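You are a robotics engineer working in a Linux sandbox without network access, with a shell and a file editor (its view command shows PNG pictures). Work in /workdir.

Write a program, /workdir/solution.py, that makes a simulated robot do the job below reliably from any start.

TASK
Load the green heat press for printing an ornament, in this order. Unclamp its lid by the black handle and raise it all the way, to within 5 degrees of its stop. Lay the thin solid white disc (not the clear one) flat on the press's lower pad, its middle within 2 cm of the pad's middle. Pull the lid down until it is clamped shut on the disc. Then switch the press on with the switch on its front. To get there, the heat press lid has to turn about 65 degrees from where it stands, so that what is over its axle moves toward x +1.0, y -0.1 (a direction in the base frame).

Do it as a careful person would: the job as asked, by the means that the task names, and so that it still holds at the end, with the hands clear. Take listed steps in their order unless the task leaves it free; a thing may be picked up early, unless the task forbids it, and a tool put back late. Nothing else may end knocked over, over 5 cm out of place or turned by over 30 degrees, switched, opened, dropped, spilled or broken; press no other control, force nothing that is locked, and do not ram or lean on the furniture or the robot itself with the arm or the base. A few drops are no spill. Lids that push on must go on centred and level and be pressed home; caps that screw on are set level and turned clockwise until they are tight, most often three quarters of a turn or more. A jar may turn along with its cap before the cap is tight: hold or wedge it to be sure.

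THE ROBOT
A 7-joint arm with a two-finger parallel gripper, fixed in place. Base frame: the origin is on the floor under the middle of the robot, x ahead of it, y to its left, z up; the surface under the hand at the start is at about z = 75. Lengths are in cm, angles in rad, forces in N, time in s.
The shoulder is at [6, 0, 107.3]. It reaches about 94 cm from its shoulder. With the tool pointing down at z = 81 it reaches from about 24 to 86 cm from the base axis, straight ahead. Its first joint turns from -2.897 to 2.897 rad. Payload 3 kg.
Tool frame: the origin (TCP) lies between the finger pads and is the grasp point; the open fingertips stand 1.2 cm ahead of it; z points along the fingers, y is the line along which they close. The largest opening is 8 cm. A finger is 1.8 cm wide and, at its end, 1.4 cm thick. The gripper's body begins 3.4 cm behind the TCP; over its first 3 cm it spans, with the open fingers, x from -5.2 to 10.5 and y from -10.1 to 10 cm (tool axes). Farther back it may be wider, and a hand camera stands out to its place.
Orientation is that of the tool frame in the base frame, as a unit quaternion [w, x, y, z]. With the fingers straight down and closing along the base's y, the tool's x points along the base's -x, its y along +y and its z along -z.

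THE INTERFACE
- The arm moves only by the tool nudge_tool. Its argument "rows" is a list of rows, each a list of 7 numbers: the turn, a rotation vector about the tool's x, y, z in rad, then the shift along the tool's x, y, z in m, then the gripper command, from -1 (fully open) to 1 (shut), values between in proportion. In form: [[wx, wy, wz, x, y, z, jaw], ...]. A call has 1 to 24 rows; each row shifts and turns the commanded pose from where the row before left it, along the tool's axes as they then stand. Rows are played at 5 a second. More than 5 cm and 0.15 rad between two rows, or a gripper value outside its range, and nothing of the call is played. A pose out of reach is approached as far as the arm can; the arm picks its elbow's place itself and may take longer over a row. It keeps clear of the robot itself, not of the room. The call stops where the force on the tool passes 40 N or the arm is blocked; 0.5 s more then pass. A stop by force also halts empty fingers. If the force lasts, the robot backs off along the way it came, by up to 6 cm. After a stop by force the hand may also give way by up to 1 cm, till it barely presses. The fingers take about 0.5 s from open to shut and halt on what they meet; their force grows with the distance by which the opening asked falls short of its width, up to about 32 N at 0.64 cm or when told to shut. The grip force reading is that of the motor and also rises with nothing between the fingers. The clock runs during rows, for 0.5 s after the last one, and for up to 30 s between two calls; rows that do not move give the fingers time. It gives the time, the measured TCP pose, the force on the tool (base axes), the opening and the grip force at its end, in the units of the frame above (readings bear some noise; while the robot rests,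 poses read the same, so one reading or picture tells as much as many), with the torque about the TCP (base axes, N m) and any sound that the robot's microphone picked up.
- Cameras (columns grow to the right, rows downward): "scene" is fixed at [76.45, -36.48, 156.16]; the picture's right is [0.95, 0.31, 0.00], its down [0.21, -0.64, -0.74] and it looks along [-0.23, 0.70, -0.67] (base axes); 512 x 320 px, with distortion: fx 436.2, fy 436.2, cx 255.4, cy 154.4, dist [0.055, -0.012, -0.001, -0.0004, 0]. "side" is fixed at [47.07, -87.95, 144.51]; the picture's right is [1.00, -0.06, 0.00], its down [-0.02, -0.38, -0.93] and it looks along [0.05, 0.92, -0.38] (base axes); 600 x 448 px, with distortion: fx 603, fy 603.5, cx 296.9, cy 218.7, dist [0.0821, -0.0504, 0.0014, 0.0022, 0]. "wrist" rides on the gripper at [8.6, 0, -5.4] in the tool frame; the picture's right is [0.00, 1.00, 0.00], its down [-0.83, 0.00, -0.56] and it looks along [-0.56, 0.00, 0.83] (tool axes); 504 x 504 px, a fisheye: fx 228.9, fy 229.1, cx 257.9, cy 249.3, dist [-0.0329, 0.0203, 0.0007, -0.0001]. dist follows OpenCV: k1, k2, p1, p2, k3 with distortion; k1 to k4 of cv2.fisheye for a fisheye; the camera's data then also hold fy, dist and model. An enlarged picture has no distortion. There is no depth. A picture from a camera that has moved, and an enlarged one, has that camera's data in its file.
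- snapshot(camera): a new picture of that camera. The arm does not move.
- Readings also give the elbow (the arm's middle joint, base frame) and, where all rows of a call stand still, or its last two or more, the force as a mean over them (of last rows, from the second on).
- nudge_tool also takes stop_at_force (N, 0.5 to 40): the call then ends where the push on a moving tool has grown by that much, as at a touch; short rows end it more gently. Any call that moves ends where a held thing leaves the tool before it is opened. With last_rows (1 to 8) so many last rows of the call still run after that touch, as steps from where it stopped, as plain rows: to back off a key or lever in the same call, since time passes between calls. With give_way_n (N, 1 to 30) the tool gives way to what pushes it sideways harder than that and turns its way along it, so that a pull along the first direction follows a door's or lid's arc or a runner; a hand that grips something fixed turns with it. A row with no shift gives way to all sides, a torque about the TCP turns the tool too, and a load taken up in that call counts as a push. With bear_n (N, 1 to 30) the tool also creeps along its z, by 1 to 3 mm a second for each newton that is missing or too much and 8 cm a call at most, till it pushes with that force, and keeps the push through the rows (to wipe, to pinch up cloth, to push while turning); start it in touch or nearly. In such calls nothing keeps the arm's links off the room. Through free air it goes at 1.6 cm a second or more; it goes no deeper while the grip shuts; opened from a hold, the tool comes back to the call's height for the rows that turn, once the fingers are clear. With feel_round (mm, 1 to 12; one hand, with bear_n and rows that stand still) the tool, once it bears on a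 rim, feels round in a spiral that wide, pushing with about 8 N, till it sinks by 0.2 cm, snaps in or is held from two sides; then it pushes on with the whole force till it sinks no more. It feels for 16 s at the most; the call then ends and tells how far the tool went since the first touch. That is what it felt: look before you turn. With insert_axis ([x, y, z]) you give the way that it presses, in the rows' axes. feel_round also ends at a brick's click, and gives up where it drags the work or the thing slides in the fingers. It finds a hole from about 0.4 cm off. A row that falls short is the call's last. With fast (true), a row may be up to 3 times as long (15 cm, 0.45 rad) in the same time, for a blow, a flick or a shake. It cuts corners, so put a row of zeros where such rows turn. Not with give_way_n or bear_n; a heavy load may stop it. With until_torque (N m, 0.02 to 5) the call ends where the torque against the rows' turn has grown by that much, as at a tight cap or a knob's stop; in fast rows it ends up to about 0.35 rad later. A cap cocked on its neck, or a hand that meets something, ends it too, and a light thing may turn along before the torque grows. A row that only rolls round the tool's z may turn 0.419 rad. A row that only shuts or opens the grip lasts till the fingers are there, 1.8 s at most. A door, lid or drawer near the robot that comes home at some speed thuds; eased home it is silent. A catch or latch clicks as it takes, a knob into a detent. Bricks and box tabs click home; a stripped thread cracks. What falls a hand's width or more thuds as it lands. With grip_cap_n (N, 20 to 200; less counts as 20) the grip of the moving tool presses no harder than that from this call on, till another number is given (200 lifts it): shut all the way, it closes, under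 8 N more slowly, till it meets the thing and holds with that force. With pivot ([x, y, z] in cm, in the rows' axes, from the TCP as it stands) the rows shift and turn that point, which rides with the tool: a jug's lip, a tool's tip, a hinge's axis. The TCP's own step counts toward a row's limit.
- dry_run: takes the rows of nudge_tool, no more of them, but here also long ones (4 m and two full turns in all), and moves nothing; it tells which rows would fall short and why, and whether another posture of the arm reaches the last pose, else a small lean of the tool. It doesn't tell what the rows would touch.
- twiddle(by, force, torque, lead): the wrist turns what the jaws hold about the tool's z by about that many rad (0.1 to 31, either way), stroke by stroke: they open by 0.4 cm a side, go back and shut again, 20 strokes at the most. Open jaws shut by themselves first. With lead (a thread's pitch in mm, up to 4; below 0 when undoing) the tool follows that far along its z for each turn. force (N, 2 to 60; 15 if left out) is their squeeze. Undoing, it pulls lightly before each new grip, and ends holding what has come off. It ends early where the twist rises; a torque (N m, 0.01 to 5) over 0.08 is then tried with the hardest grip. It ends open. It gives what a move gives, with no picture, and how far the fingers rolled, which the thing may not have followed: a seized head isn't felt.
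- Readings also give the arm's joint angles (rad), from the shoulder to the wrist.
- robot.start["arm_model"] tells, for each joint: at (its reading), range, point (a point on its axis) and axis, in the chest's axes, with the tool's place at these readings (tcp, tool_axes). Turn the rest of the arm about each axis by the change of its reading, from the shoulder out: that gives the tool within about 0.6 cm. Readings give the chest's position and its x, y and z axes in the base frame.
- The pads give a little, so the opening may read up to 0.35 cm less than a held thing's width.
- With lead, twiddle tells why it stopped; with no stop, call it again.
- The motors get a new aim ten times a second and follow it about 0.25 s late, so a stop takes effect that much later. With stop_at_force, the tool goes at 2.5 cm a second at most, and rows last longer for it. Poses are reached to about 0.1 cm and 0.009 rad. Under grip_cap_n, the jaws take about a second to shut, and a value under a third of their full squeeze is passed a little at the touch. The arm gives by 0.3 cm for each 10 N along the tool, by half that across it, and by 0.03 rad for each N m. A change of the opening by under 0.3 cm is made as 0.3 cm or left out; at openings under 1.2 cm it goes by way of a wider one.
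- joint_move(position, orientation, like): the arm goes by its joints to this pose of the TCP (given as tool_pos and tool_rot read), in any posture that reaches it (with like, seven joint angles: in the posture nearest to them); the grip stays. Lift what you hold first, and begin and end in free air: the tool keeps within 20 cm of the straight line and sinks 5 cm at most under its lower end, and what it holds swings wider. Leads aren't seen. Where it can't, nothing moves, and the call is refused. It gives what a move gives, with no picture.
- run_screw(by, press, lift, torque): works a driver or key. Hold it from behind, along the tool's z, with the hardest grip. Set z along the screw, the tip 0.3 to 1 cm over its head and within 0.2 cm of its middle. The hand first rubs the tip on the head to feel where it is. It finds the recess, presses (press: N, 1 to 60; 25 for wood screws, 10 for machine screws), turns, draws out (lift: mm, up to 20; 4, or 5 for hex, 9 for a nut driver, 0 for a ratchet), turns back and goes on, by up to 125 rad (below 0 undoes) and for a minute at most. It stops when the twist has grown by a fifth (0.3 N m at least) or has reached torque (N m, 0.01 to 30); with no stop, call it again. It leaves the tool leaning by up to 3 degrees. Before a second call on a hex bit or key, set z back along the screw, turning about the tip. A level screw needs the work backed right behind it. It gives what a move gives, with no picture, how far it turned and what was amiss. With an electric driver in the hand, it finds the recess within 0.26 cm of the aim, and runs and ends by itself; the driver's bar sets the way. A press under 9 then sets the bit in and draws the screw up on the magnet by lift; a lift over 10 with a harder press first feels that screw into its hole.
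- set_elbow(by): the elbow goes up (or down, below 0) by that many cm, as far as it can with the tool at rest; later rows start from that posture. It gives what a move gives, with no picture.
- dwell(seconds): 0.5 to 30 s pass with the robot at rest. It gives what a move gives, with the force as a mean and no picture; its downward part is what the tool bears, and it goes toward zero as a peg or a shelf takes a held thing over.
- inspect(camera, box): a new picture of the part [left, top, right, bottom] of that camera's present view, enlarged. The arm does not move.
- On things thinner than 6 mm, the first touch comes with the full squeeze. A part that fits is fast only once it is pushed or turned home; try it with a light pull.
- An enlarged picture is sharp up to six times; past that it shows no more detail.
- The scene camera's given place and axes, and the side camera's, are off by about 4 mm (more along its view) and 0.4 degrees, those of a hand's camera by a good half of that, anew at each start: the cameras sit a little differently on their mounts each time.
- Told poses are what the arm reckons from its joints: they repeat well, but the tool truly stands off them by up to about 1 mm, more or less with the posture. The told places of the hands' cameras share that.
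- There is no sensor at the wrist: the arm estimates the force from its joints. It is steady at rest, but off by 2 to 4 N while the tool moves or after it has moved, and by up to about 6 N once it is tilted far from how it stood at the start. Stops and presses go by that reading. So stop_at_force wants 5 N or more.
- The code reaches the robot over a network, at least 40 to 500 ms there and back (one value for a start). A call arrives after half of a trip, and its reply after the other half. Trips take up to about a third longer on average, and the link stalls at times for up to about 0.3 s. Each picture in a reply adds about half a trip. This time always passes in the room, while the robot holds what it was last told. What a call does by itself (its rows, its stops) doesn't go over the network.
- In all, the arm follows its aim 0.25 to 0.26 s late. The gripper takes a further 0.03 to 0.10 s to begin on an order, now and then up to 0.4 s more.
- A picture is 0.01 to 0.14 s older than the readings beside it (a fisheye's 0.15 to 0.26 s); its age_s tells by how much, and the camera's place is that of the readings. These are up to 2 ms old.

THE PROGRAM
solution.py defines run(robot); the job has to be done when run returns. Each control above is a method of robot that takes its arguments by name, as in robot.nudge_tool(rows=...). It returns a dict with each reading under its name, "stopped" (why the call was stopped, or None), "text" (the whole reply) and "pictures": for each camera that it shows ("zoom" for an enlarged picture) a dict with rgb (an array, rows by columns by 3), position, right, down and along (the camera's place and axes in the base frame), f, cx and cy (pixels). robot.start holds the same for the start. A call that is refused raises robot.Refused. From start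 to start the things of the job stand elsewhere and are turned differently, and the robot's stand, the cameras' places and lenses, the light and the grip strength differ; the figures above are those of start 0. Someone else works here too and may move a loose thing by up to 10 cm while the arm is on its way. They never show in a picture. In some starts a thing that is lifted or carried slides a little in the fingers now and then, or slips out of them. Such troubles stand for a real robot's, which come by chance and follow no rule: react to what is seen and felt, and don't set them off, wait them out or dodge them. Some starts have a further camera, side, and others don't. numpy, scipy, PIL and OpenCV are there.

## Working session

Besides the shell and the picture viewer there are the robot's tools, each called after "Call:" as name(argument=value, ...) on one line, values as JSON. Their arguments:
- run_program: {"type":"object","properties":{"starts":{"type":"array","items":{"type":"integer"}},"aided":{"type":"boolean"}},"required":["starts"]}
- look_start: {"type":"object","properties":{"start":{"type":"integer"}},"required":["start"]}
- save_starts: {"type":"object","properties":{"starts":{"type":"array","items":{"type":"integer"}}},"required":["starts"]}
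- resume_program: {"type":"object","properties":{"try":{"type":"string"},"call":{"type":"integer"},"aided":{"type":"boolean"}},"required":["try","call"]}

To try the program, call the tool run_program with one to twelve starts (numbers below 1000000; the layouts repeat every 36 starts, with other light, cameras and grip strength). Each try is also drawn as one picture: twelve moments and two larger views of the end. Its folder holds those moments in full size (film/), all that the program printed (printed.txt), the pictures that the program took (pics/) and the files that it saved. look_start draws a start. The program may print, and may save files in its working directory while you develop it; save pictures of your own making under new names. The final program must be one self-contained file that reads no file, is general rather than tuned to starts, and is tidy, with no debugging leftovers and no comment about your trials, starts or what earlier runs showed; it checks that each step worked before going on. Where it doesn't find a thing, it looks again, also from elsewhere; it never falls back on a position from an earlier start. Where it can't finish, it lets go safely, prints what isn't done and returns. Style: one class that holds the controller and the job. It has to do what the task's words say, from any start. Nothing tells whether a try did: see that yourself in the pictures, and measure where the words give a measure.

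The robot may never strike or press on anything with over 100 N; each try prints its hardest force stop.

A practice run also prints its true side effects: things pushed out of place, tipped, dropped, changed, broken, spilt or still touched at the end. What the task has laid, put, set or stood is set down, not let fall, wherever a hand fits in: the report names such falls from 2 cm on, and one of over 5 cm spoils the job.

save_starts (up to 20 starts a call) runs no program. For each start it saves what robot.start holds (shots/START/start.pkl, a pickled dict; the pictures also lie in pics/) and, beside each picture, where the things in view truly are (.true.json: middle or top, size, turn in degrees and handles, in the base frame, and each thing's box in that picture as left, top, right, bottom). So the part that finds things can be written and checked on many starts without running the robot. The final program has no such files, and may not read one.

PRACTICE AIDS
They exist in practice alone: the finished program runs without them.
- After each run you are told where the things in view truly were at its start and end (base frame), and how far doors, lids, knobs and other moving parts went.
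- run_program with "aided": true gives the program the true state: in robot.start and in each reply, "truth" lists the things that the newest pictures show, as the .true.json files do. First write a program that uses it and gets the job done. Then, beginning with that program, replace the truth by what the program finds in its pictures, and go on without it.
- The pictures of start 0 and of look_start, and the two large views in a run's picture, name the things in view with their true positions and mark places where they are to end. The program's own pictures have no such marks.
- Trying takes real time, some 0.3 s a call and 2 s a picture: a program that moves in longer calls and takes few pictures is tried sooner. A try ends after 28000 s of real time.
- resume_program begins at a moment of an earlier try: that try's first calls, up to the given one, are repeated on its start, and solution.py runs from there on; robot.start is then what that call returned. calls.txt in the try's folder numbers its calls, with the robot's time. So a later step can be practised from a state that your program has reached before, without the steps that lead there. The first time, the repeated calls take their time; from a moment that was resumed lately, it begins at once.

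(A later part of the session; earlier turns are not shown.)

View /workdir/view/m_scene_0.png

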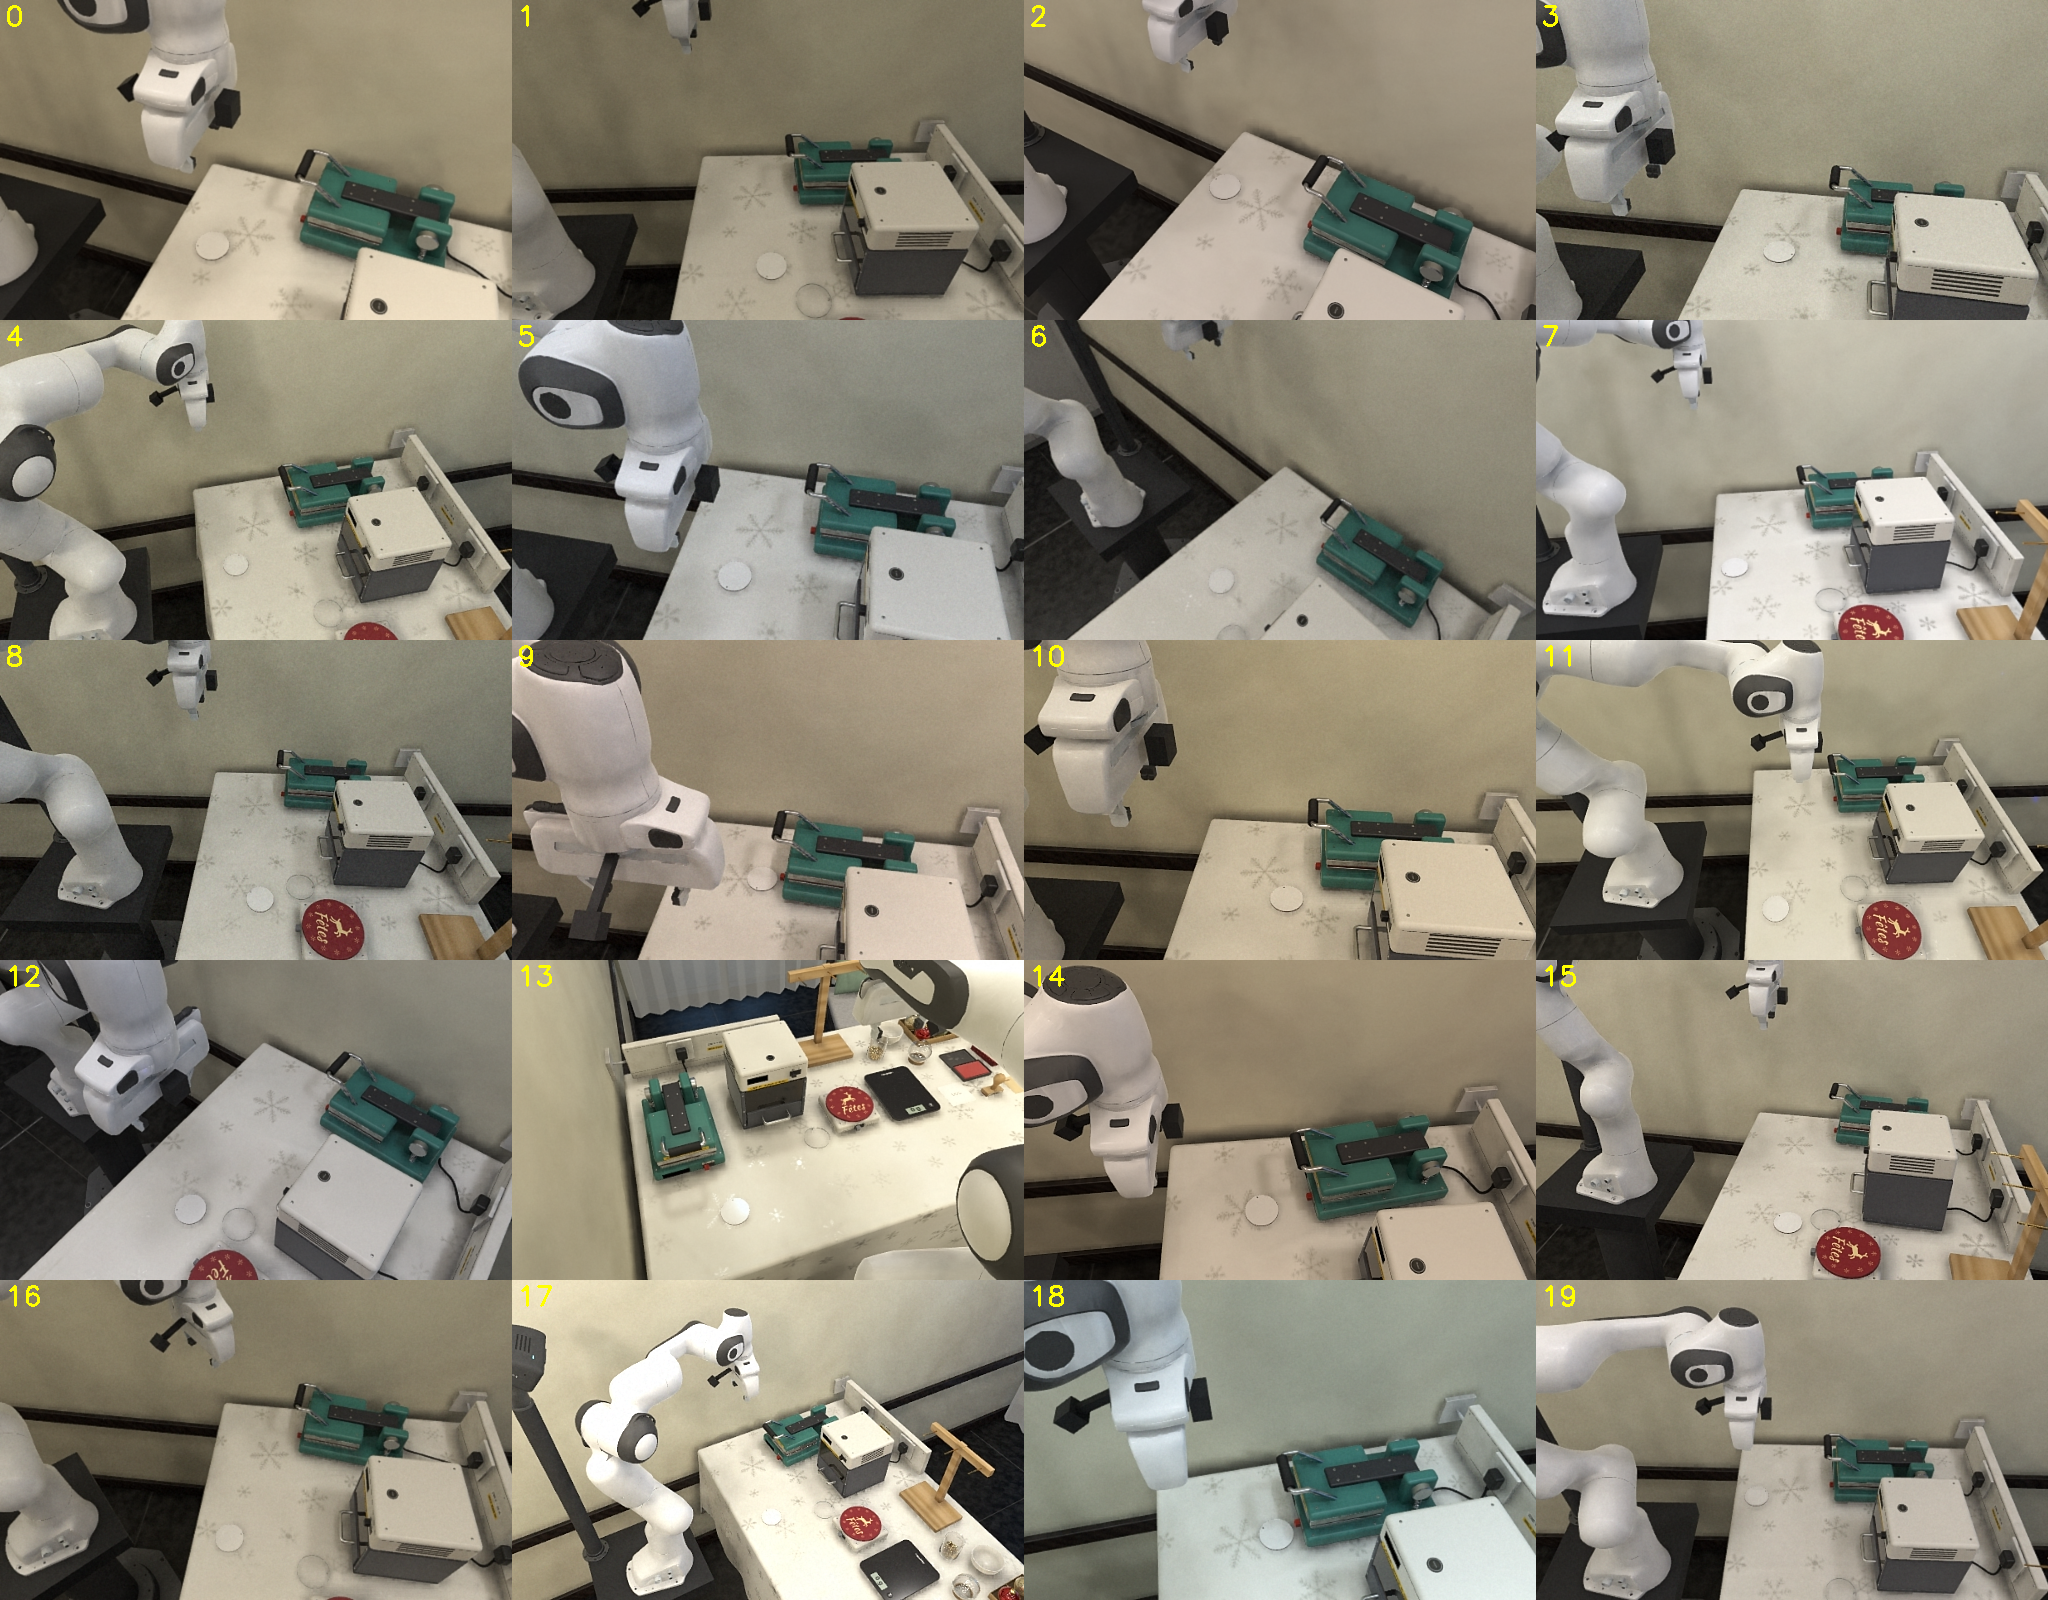

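View /workdir/view/m_scene_20.png

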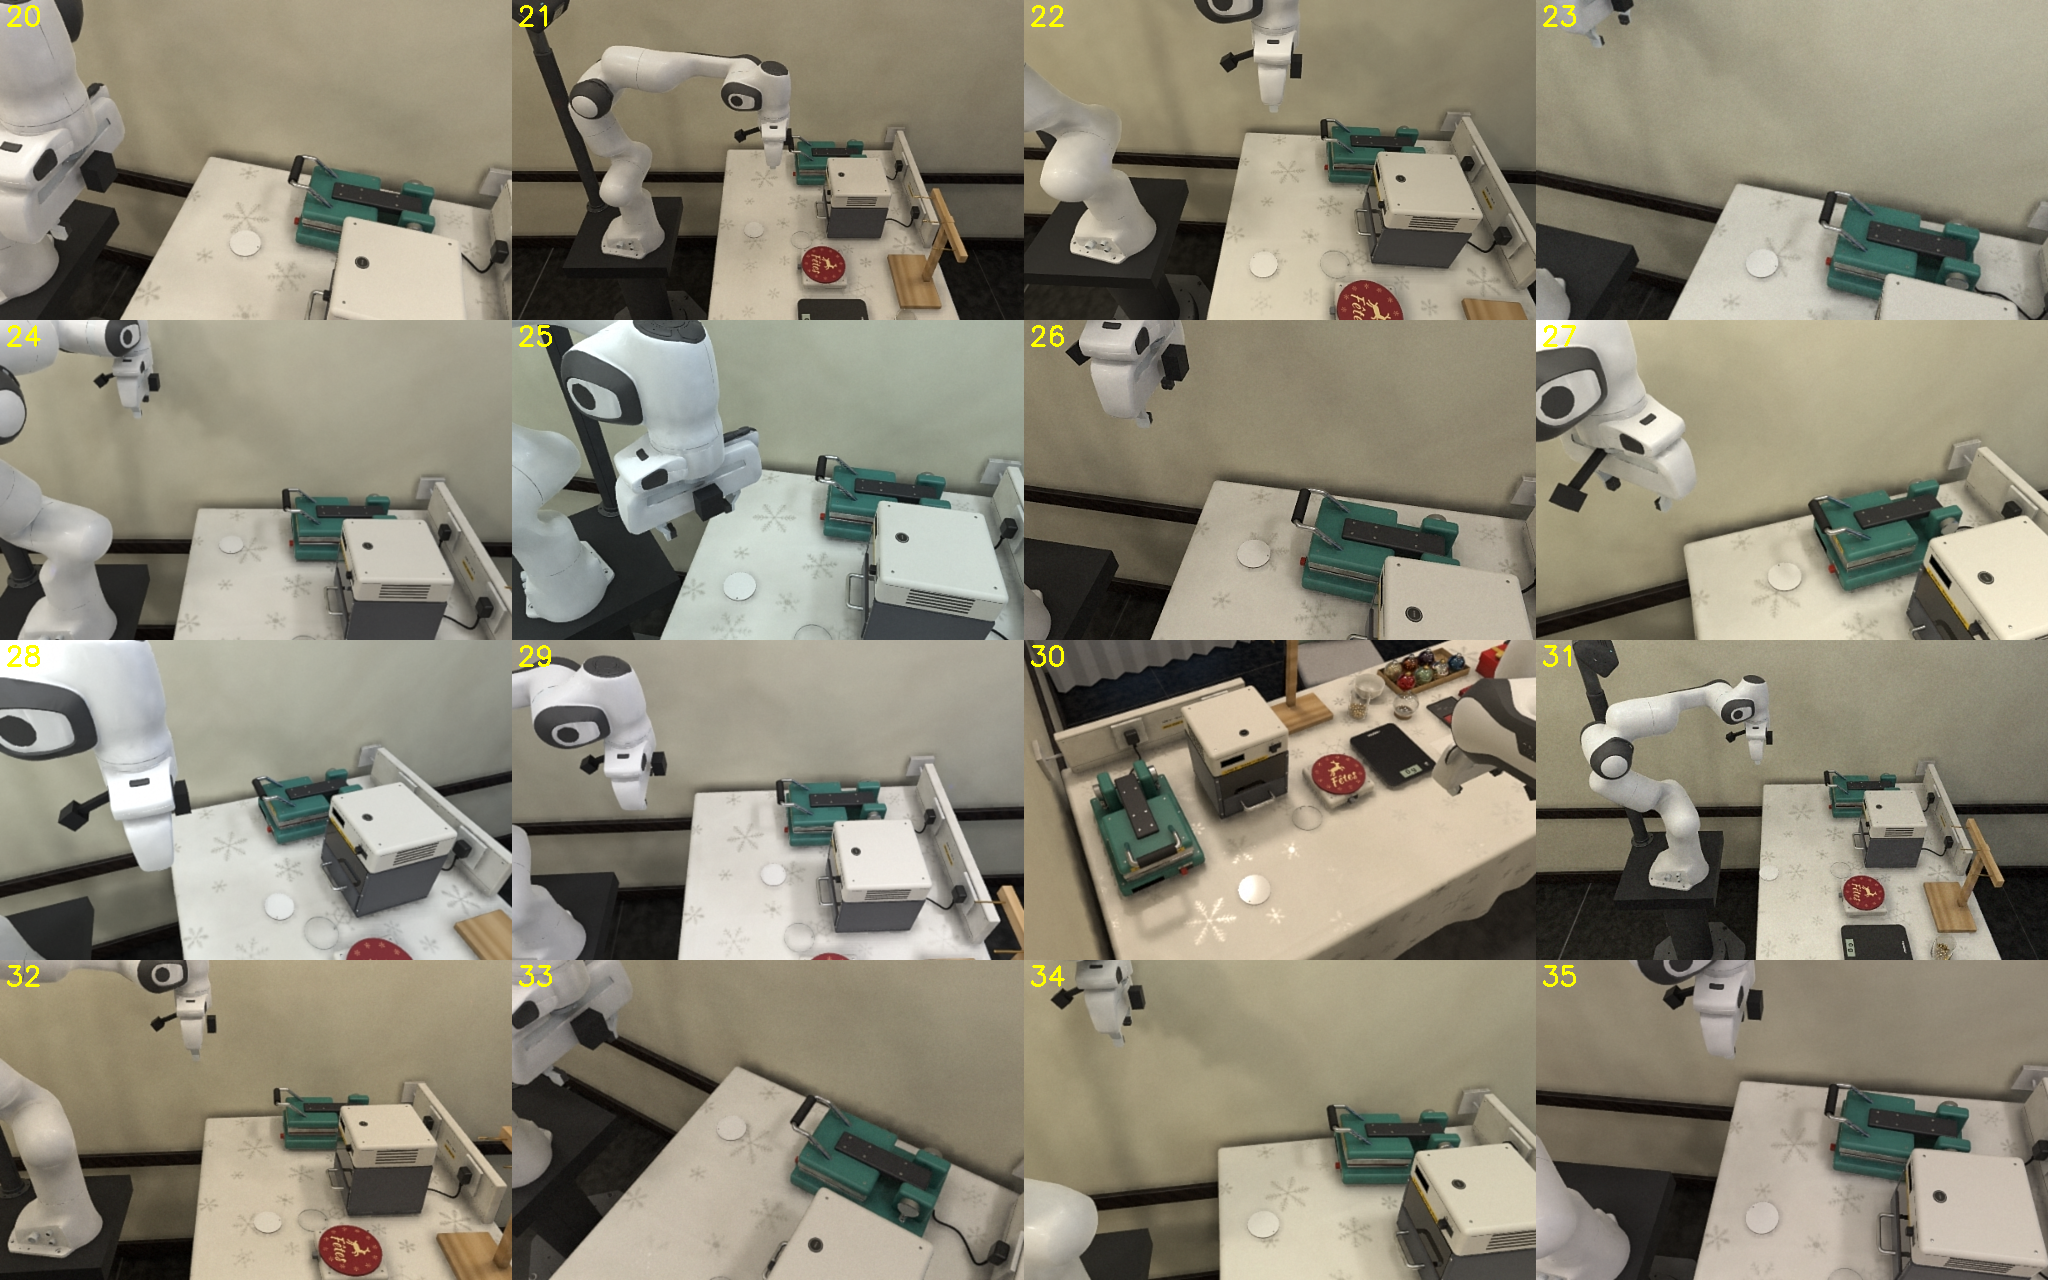

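View /workdir/view/m_wrist_0.png

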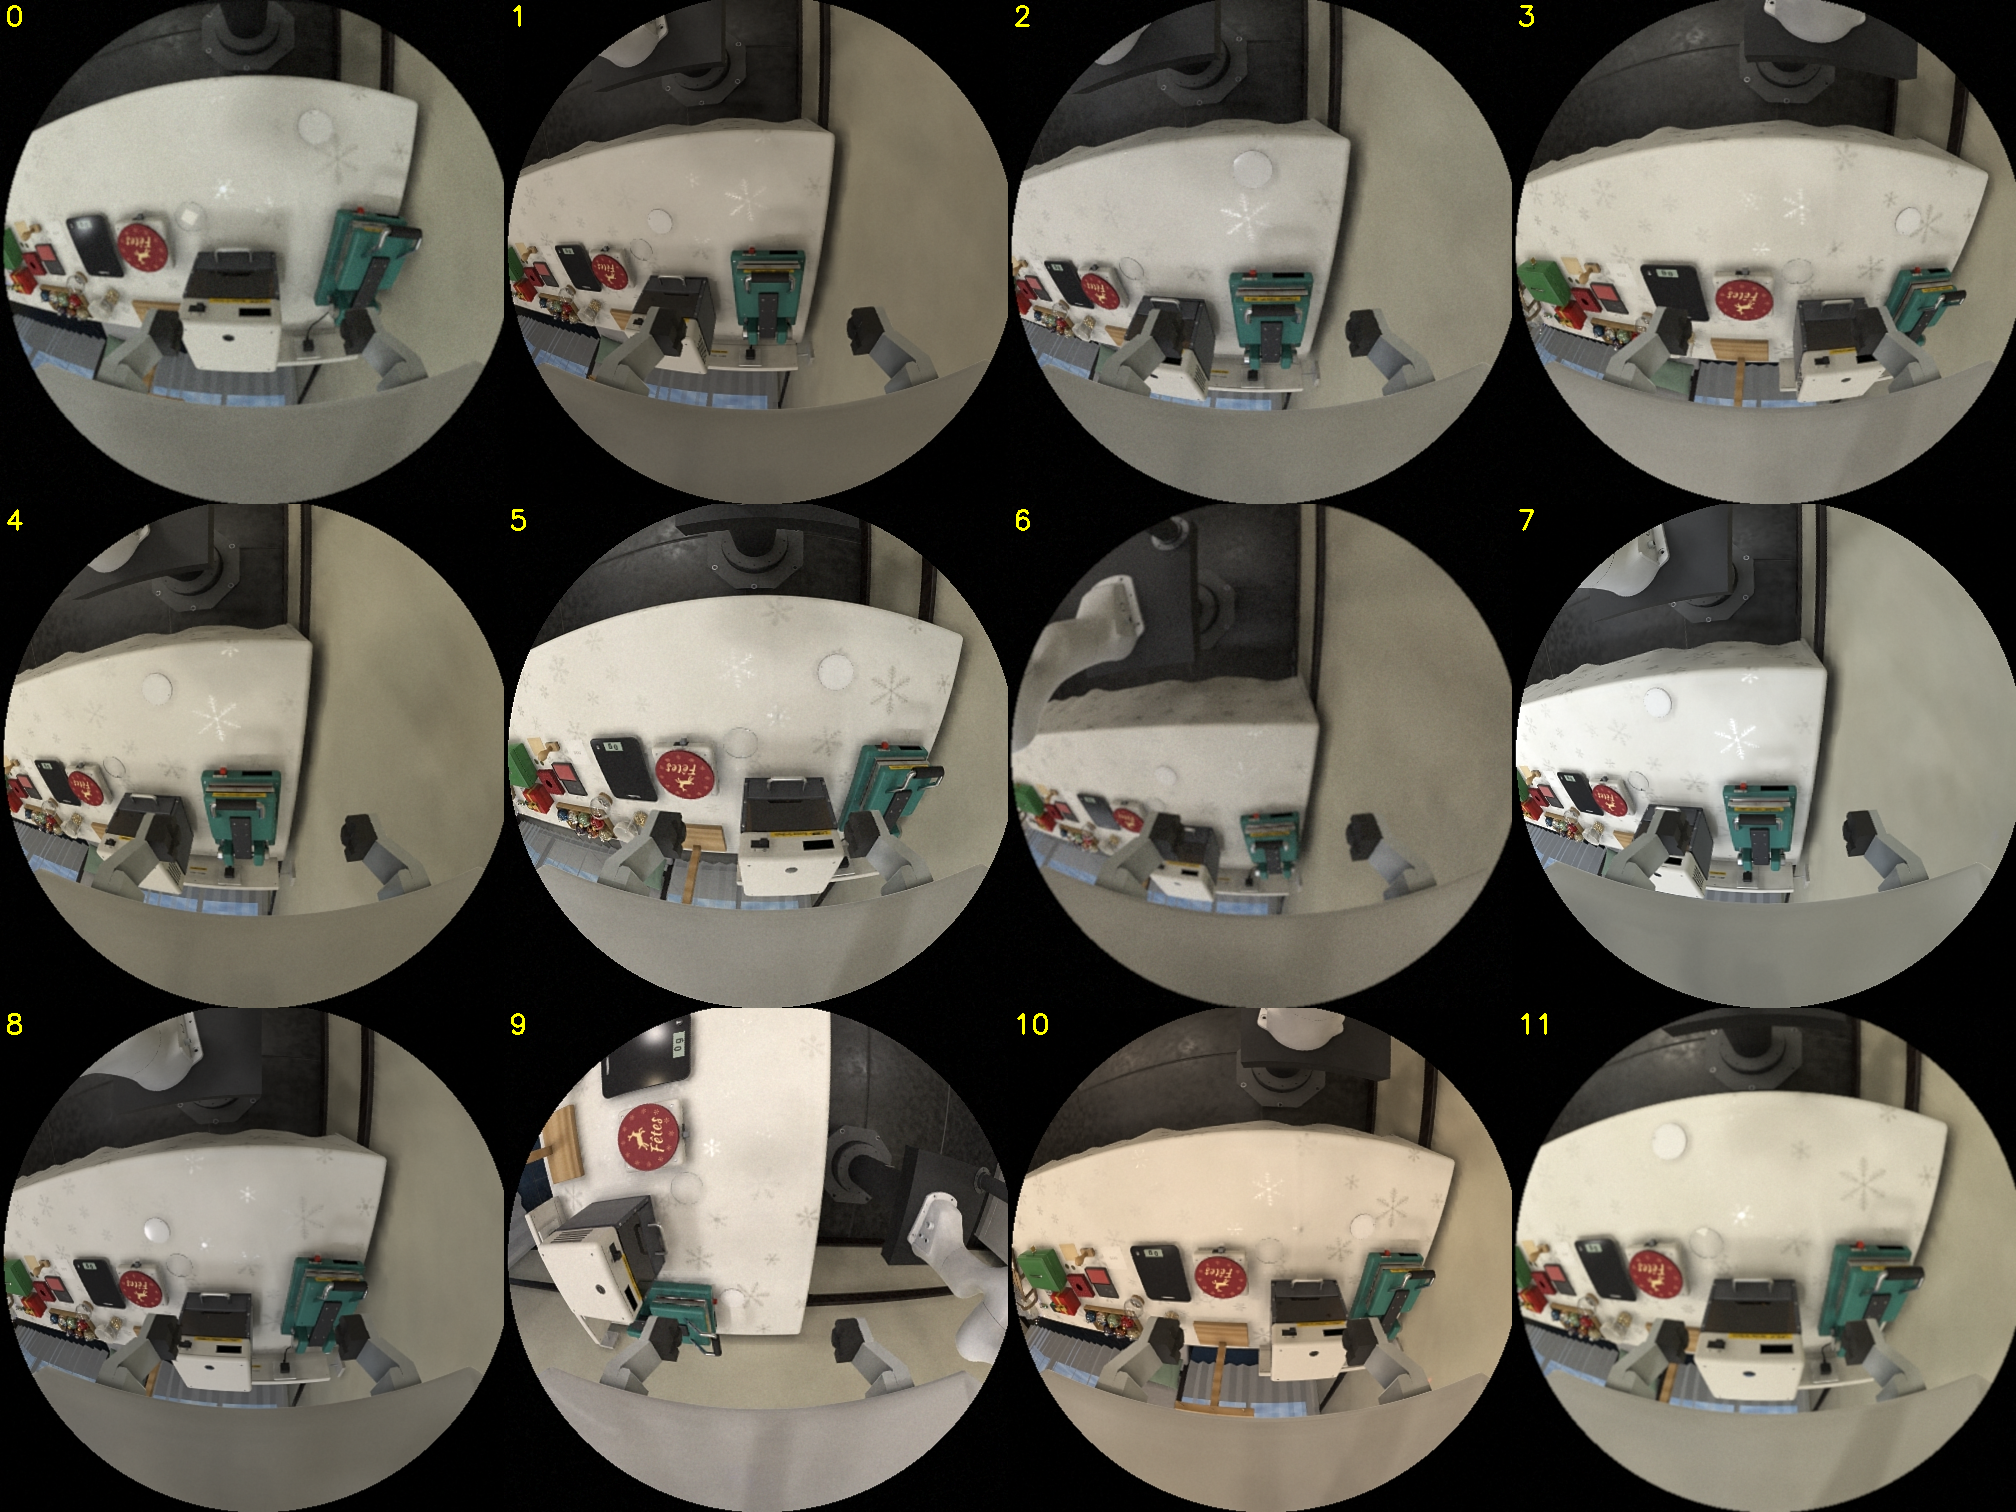

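View /workdir/view/m_side_9.png

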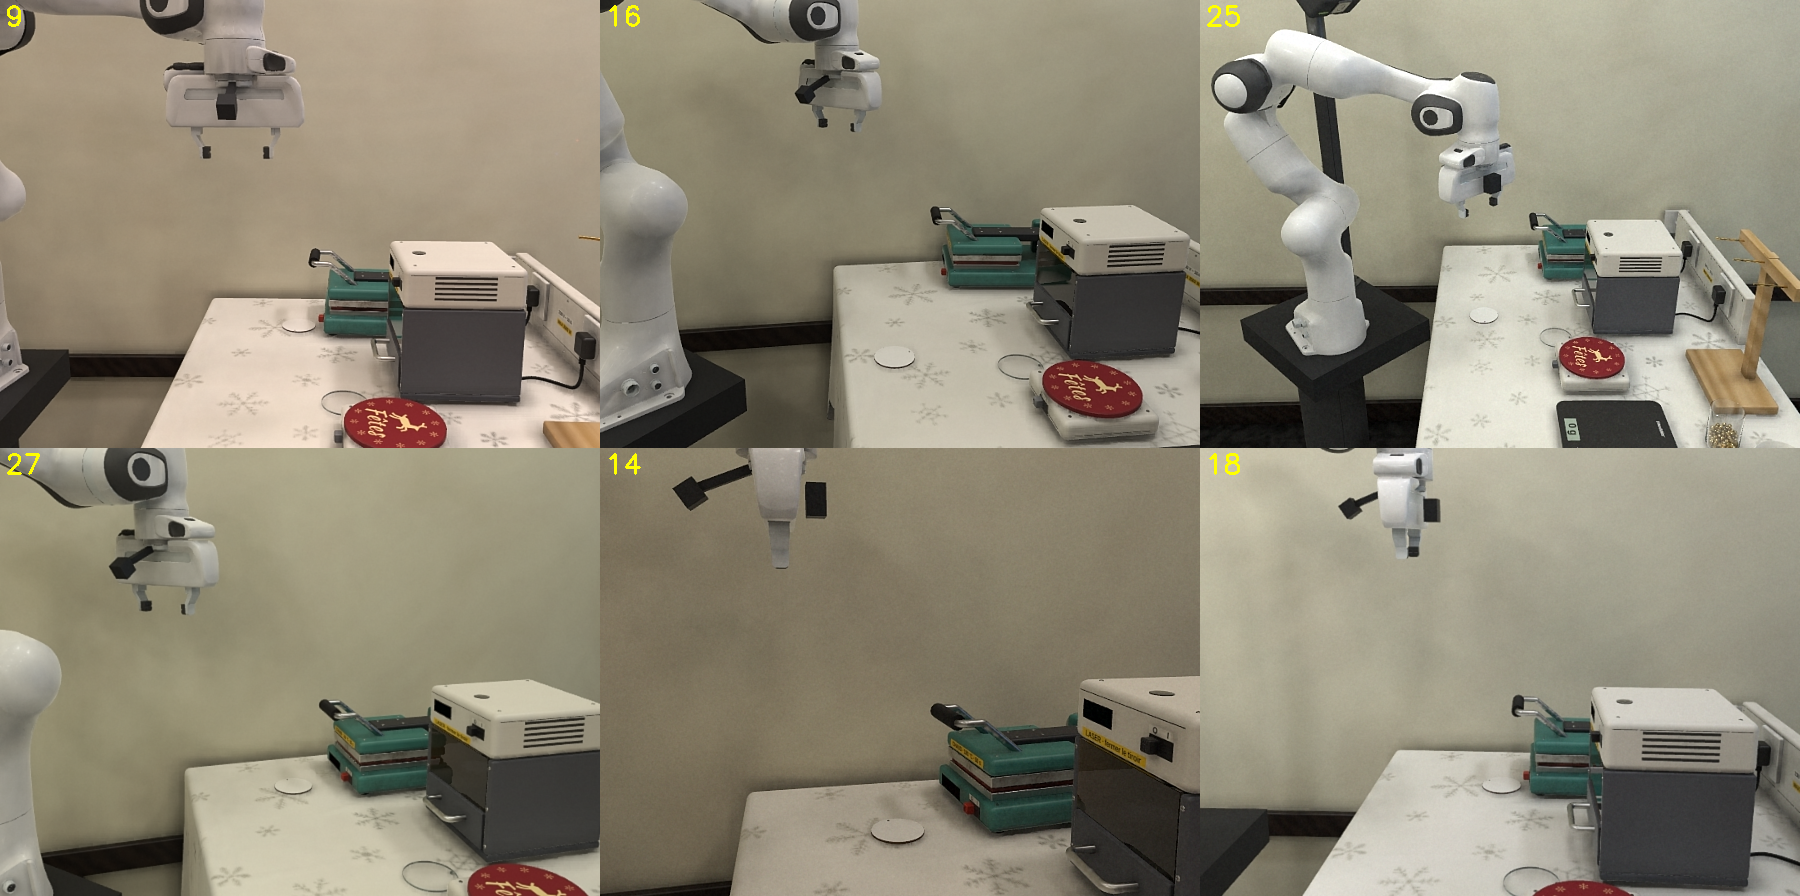

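```bash
cd /workdir; cat > tools/base.py <<'E'
import numpy as np, cv2, pickle
from scipy.spatial.transform import Rotation as Rot
def quat2R(q): return Rot.from_quat([q[1],q[2],q[3],q[0]]).as_matrix()
def Rz(a): return Rot.from_rotvec([0,0,a]).as_matrix()
def Ry(a): return Rot.from_rotvec([0,a,0]).as_matrix()
def Rx(a): return Rot.from_rotvec([a,0,0]).as_matrix()
DOWN=np.diag([-1.,1,-1])
D=np.radians
class B:
    def __init__(s,robot):
        s.r=robot; s.last=robot.start; s.jaw=-1.; s.truth={}; s.note(robot.start)
    def note(s,o):
        if 'tool_pos' in o: s.last=o
        t=o.get('truth')
        if t:
            for k in (t['things'] if isinstance(t,dict) else t): s.truth[k['name']]=k
        return o
    @property
    def p(s): return np.array(s.last['tool_pos'],float)
    @property
    def R(s): return quat2R(s.last['tool_rot'])
    def rows(s,poses,jaw,step=4.,turn=.13):
        p,R=s.p,s.R; out=[]
        for q,Q in poses:
            q=np.array(q,float)
            w=Rot.from_matrix(R.T@Q).as_rotvec(); n=max(1,int(np.ceil(max(np.linalg.norm(q-p)/step,np.linalg.norm(w)/turn))))
            d=(q-p)/n; dR=Rot.from_rotvec(w/n).as_matrix()
            for i in range(n):
                out.append([*map(float,w/n),*map(float,R.T@d/100),float(jaw)]); R=R@dR
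            p=q
        return out
    def path(s,poses,jaw=None,step=4.,turn=.13,**kw):
        if jaw is not None: s.jaw=jaw
        rows=s.rows(poses,s.jaw,step,turn)
        for i in range(0,len(rows),24):
            o=s.note(s.r.nudge_tool(rows=rows[i:i+24],**kw))
            if o['stopped']: print('STOP',o['stopped']); break
        return o
    def go(s,p,R,**kw): return s.path([(p,R)],**kw)
    def grip(s,jaw,n=1,**kw):
        s.jaw=jaw; return s.note(s.r.nudge_tool(rows=[[0,0,0,0,0,0,jaw]]*n,**kw))
    def frame(s):
        l=s.truth['heat press lid']; pv=np.array(l['pivot']); a=np.array(l['axis']); 
        if abs(l['now'])<1:
            d=pv-np.array(l['centre']); s.yaw=np.arctan2(d[1],d[0])
        else: s.yaw=np.arctan2(a[1],a[0])-np.pi/2
        s.F=Rz(s.yaw); s.O=pv-s.F@[16,0,85]
    def P(s,u,v,z): return s.O+s.F@np.array([u,v,z],float)
    def T(s,tilt,yaw=0,roll=0): return s.F@Rz(D(yaw))@Ry(-D(tilt))@DOWN@Rz(D(roll))
    def loc(s,p=None): return s.F.T@((s.p if p is None else np.array(p))-s.O)
    def zoom(s,cam,pt,half):
        pic=s.note(s.r.snapshot(camera=cam))['pictures'][cam]
        u,v=project(pic,np.array([pt],float))[0]; H,W=pic['rgb'].shape[:2]
        box=[int(max(0,u-half)),int(max(0,v-half)),int(min(W,u+half)),int(min(H,v+half))]
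        return s.r.inspect(camera=cam,box=box)
def project(c,P):
    d=np.asarray(P,float)-np.array(c['position']); x=d@np.array(c['right']); y=d@np.array(c['down']); z=d@np.array(c['along'])
    k=c.get('dist'); m=c.get('model')
    if m=='fisheye':
        r=np.hypot(x,y)+1e-12; t=np.arctan2(r,z); t2=t*t; td=t*(1+t2*(k[0]+t2*(k[1]+t2*(k[2]+t2*k[3])))); a=x/r*td; b=y/r*td
    else:
        a=x/z;b=y/z
        if k is not None:
            r2=a*a+b*b; g=1+r2*(k[0]+r2*(k[1]+r2*k[4])); a,b=a*g+2*k[2]*a*b+k[3]*(r2+2*a*a), b*g+k[2]*(r2+2*b*b)+2*k[3]*a*b
    return np.stack([c['cx']+c['f']*a,c['cy']+c.get('fy',c['f'])*b],-1)
E
cat > /tmp/e1.py <<'E'
def run(robot):
    b=B(robot); b.frame(); print(robot.start.keys()); print(b.O,b.yaw)
    o=b.go(b.P(-8,0,108),b.T(0)); print(o['text']); print(o.keys(), list(o['pictures']))
    o=b.zoom('wrist',b.P(0,0,85),70); print(o['text']); print({k:(v if k!='rgb' else v.shape) for k,v in o['pictures']['zoom'].items()})
    o=b.go(b.P(8,0,115),b.T(0)); print(b.loc())
    b.zoom('wrist',b.P(2,0,85),100)
    o=b.go(b.P(-20,0,100),b.T(20)); print(b.loc())
    o=b.go(b.P(-22,0,86),b.T(30)); print(b.loc())
    b.zoom('wrist',b.P(-9,0,82),90)
    b.zoom('side',b.P(-18,0,90),75)
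    o=b.go(b.P(-20,-14,90),b.T(20,40)); print(b.loc())
    b.zoom('wrist',b.P(-4,-5,83),90)
    b.zoom('side',b.P(-5,0,84),50)
    b.zoom('scene',b.P(-2,0,84),50)
    o=b.go(b.P(-25,-30,85),b.T(0,0)); print(b.loc())
    b.zoom('side',b.P(-25,-30,92),70)
    o=b.go(b.P(-25,-30,85),b.T(0,0,-90)); print(b.loc())
    b.zoom('side',b.P(-25,-30,92),70)
    o=b.go(b.P(-25,-30,85),b.T(0,0,90)); print(b.loc(),o['text'])
    b.zoom('side',b.P(-25,-30,92),70)
E
cat tools/base.py /tmp/e1.py > solution.py
```

```text
(no output)
```

Call:
run_program(starts=[1], aided=true)

```text
start 1: the program ran to its end; ended at 28 s after 29 calls; force stops 0; side effects: none; picture: runs/004_start1/film.png
truly, at the start (base frame, cm): heat press lid middle [73.6, 32.0, 84.0], turned to -0.0 degrees (shut 0.0, open 65.0); white print blank middle [55.3, 2.6, 75.1], turned 159.0 degrees; heat press switch middle [63.4, 27.7, 77.1], slid to 0.0 (shut 0.0, open 1.4)
truly, at the end (base frame, cm): heat press lid middle [73.6, 32.0, 84.0], turned to -0.0 degrees (shut 0.0, open 65.0); white print blank middle [55.3, 2.6, 75.1], turned 159.0 degrees; heat press switch middle [63.4, 27.7, 77.1], slid to 0.0 (shut 0.0, open 1.4); clear acrylic blank middle [64.5, -6.5, 75.1], turned -90.0 degrees; turntable switch middle [62.8, -19.3, 76.7], slid to 0.0 (shut 0.0, open 1.4); engraver switch middle [73.4, -1.3, 95.0], slid to 0.0 (shut 0.0, open 1.4); turntable plate middle [71.0, -20.0, 79.2], turned to 0.0 degrees (shut 0.0, open 360.0); display turntable middle [71.0, -20.0, 76.8], turned -90.0 degrees; start key middle [78.0, 4.0, 98.7], slid to -0.0 (shut 0.0, open 0.2); engraver drawer middle [81.5, 4.0, 78.1], slid to 0.0 (shut 0.0, open 15.5); laser engraver middle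 [84.0, 4.0, 86.8], turned -90.0 degrees; heat press middle [79.0, 32.0, 81.2], turned -90.0 degrees
truly, parts that move: heat press lid turns from 0 (shut) to 65 (open) degrees: -0 at the start, -0 to -0 on the way, -0 at the end; heat press switch slides from 0 (shut) to 14 (open) mm: 0 at the start, 0 to 0 on the way, 0 at the end; start key slides from 0 (shut) to 2 (open) mm: -0 at the start, -0 to -0 on the way, -0 at the end; engraver switch slides from 0 (shut) to 14 (open) mm: 0 at the start, 0 to 0 on the way, 0 at the end; engraver drawer slides from 0 (shut) to 155 (open) mm: 0 at the start, 0 to 0 on the way, 0 at the end; turntable switch slides from 0 (shut) to 14 (open) mm: 0 at the start, 0 to 0 on the way, 0 at the end; turntable plate turns from 0 (shut) to 360 (open) degrees: 0 at the start, 0 to 0 on the way, 0 at the end
dict_keys(['stopped', 'text', 'time', 'tool_pos', 'tool_rot', 'wrist_force', 'ft_torque', 'finger_gap', 'grasp_force', 'joint angles', 'elbow', 'chest position', 'chest axes', 'truth', 'pictures', 'arm_model'])
[73. 32.  0.] 0.0
time: 3.0
tool_pos: [64.93, 32.01, 108.06]
tool_rot: [-0.001, 0.0, 1.0, -0.001]
wrist_force: [1.7, 0.0, -1.4]
ft_torque: [0.06, 0.0, -0.08]
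finger_gap: 8.0
grasp_force: 0.1
joint angles: [0.543, 0.377, -0.054, 1.529, 0.021, 1.237, 0.485]
elbow: [22.8, 9.59, 133.61]
joints allow a turn about the tool's z of: [1.571, -4.189]
chest position: [-0.01, 0.01, 107.3]
chest axes: [[1.0, 0.0, 0.0], [0.0, 1.0, 0.0], [0.0, 0.0, 1.0]]
dict_keys(['stopped', 'text', 'time', 'tool_pos', 'tool_rot', 'wrist_force', 'ft_torque', 'finger_gap', 'grasp_force', 'joint angles', 'elbow', "joints allow a turn about the tool's z of", 'chest position', 'chest axes', 'truth', 'pictures']) []
3.29 times; it has an f, cx and cy of its own
{'position': array([ 56.35,  32.  , 113.54]), 'right': array([ 9.e-04,  1.e+00, -3.e-04]), 'down': array([ 8.270e-01, -5.000e-04,  5.622e-01]), 'along': array([ 5.622e-01, -8.000e-04, -8.270e-01]), 'f': 752.7, 'cx': 255.3, 'cy': 313.9, 'age_s': 0.179, 'rgb': (504, 504, 3)}
[ 1.9900e+00 -2.0000e-02  1.1227e+02]
[-1.9980e+01  9.0000e-02  1.0012e+02]
[-21.92  -0.13  86.05]
[-20.05 -13.96  89.85]
[-25.07 -29.97  85.1 ]
[-25.01 -30.02  84.97]
[-25.03 -30.03  84.94] time: 28.1
tool_pos: [47.97, 1.97, 84.94]
tool_rot: [-0.002, 0.747, 0.665, -0.001]
wrist_force: [-0.7, -0.7, 0.2]
ft_torque: [0.04, -0.15, -0.05]
finger_gap: 8.0
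grasp_force: 0.2
joint angles: [-1.576, 1.473, 1.513, 2.532, -1.559, 1.457, -3.646]
elbow: [14.11, -31.5, 109.91]
out of reach, approached as far as the arm can: row 1 (row 1: joint 7 at its end (1 is at the shoulder); short by 0.0 cm and 0.105 rad)
joints allow a turn about the tool's z of: [5.585, 0.0]
chest position: [-0.01, 0.01, 107.3]
chest axes: [[1.0, 0.0, 0.0], [0.0, 1.0, 0.0], [0.0, 0.0, 1.0]]
```

```bash
cd /workdir; ls runs/004_start1 runs/004_start1/pics; cat runs/004_start1/calls.txt | cut -c1-150 | head -40; cat > tools/cat.py <<'E'
import sys,cv2,numpy as np
out=sys.argv[1]; cols=int(sys.argv[2]); ims=[cv2.imread(f) for f in sys.argv[3:]]
h=max(i.shape[0] for i in ims); w=max(i.shape[1] for i in ims)
rows=(len(ims)+cols-1)//cols
M=np.zeros((rows*h,cols*w,3),np.uint8)
for k,i in enumerate(ims): M[k//cols*h:k//cols*h+i.shape[0],k%cols*w:k%cols*w+i.shape[1]]=i
cv2.imwrite(out,M)
E
python3 tools/cat.py view/a.png 3 runs/004_start1/pics/*zoom*.png
```

```text
runs/004_start1:
calls.txt
film
film.png
pics
printed.txt
solution.py

runs/004_start1/pics:
000_scene.json
000_scene.png
000_side.json
000_side.png
000_wrist.json
000_wrist.png
002_wrist.json
002_wrist.png
003_zoom.json
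003_zoom.png
006_wrist.json
006_wrist.png
007_zoom.json
007_zoom.png
011_wrist.json
011_wrist.png
012_zoom.json
012_zoom.png
013_side.json
013_side.png
014_zoom.json
014_zoom.png
016_wrist.json
016_wrist.png
017_zoom.json
017_zoom.png
018_side.json
018_side.png
019_zoom.json
019_zoom.png
020_scene.json
020_scene.png
021_zoom.json
021_zoom.png
023_side.json
023_side.png
024_zoom.json
024_zoom.png
027_side.json
027_side.png
028_zoom.json
028_zoom.png
032_side.json
032_side.png
033_zoom.json
033_zoom.png
1 3.0 s nudge_tool
2 3.1 s snapshot
3 3.3 s inspect
4 5.8 s nudge_tool
5 6.0 s snapshot
6 6.2 s inspect
7 9.6 s nudge_tool
8 11.0 s nudge_tool
9 11.2 s snapshot
10 11.3 s inspect
11 11.5 s snapshot
12 11.7 s inspect
13 13.7 s nudge_tool
14 13.8 s snapshot
15 14.1 s inspect
16 14.3 s snapshot
17 14.5 s inspect
18 14.6 s snapshot
19 14.8 s inspect
20 16.7 s nudge_tool
21 16.8 s snapshot
22 17.1 s inspect
23 20.4 s nudge_tool
24 20.5 s snapshot
25 20.7 s inspect
26 27.1 s nudge_tool
27 28.1 s nudge_tool
28 28.2 s snapshot
29 28.4 s inspect
```

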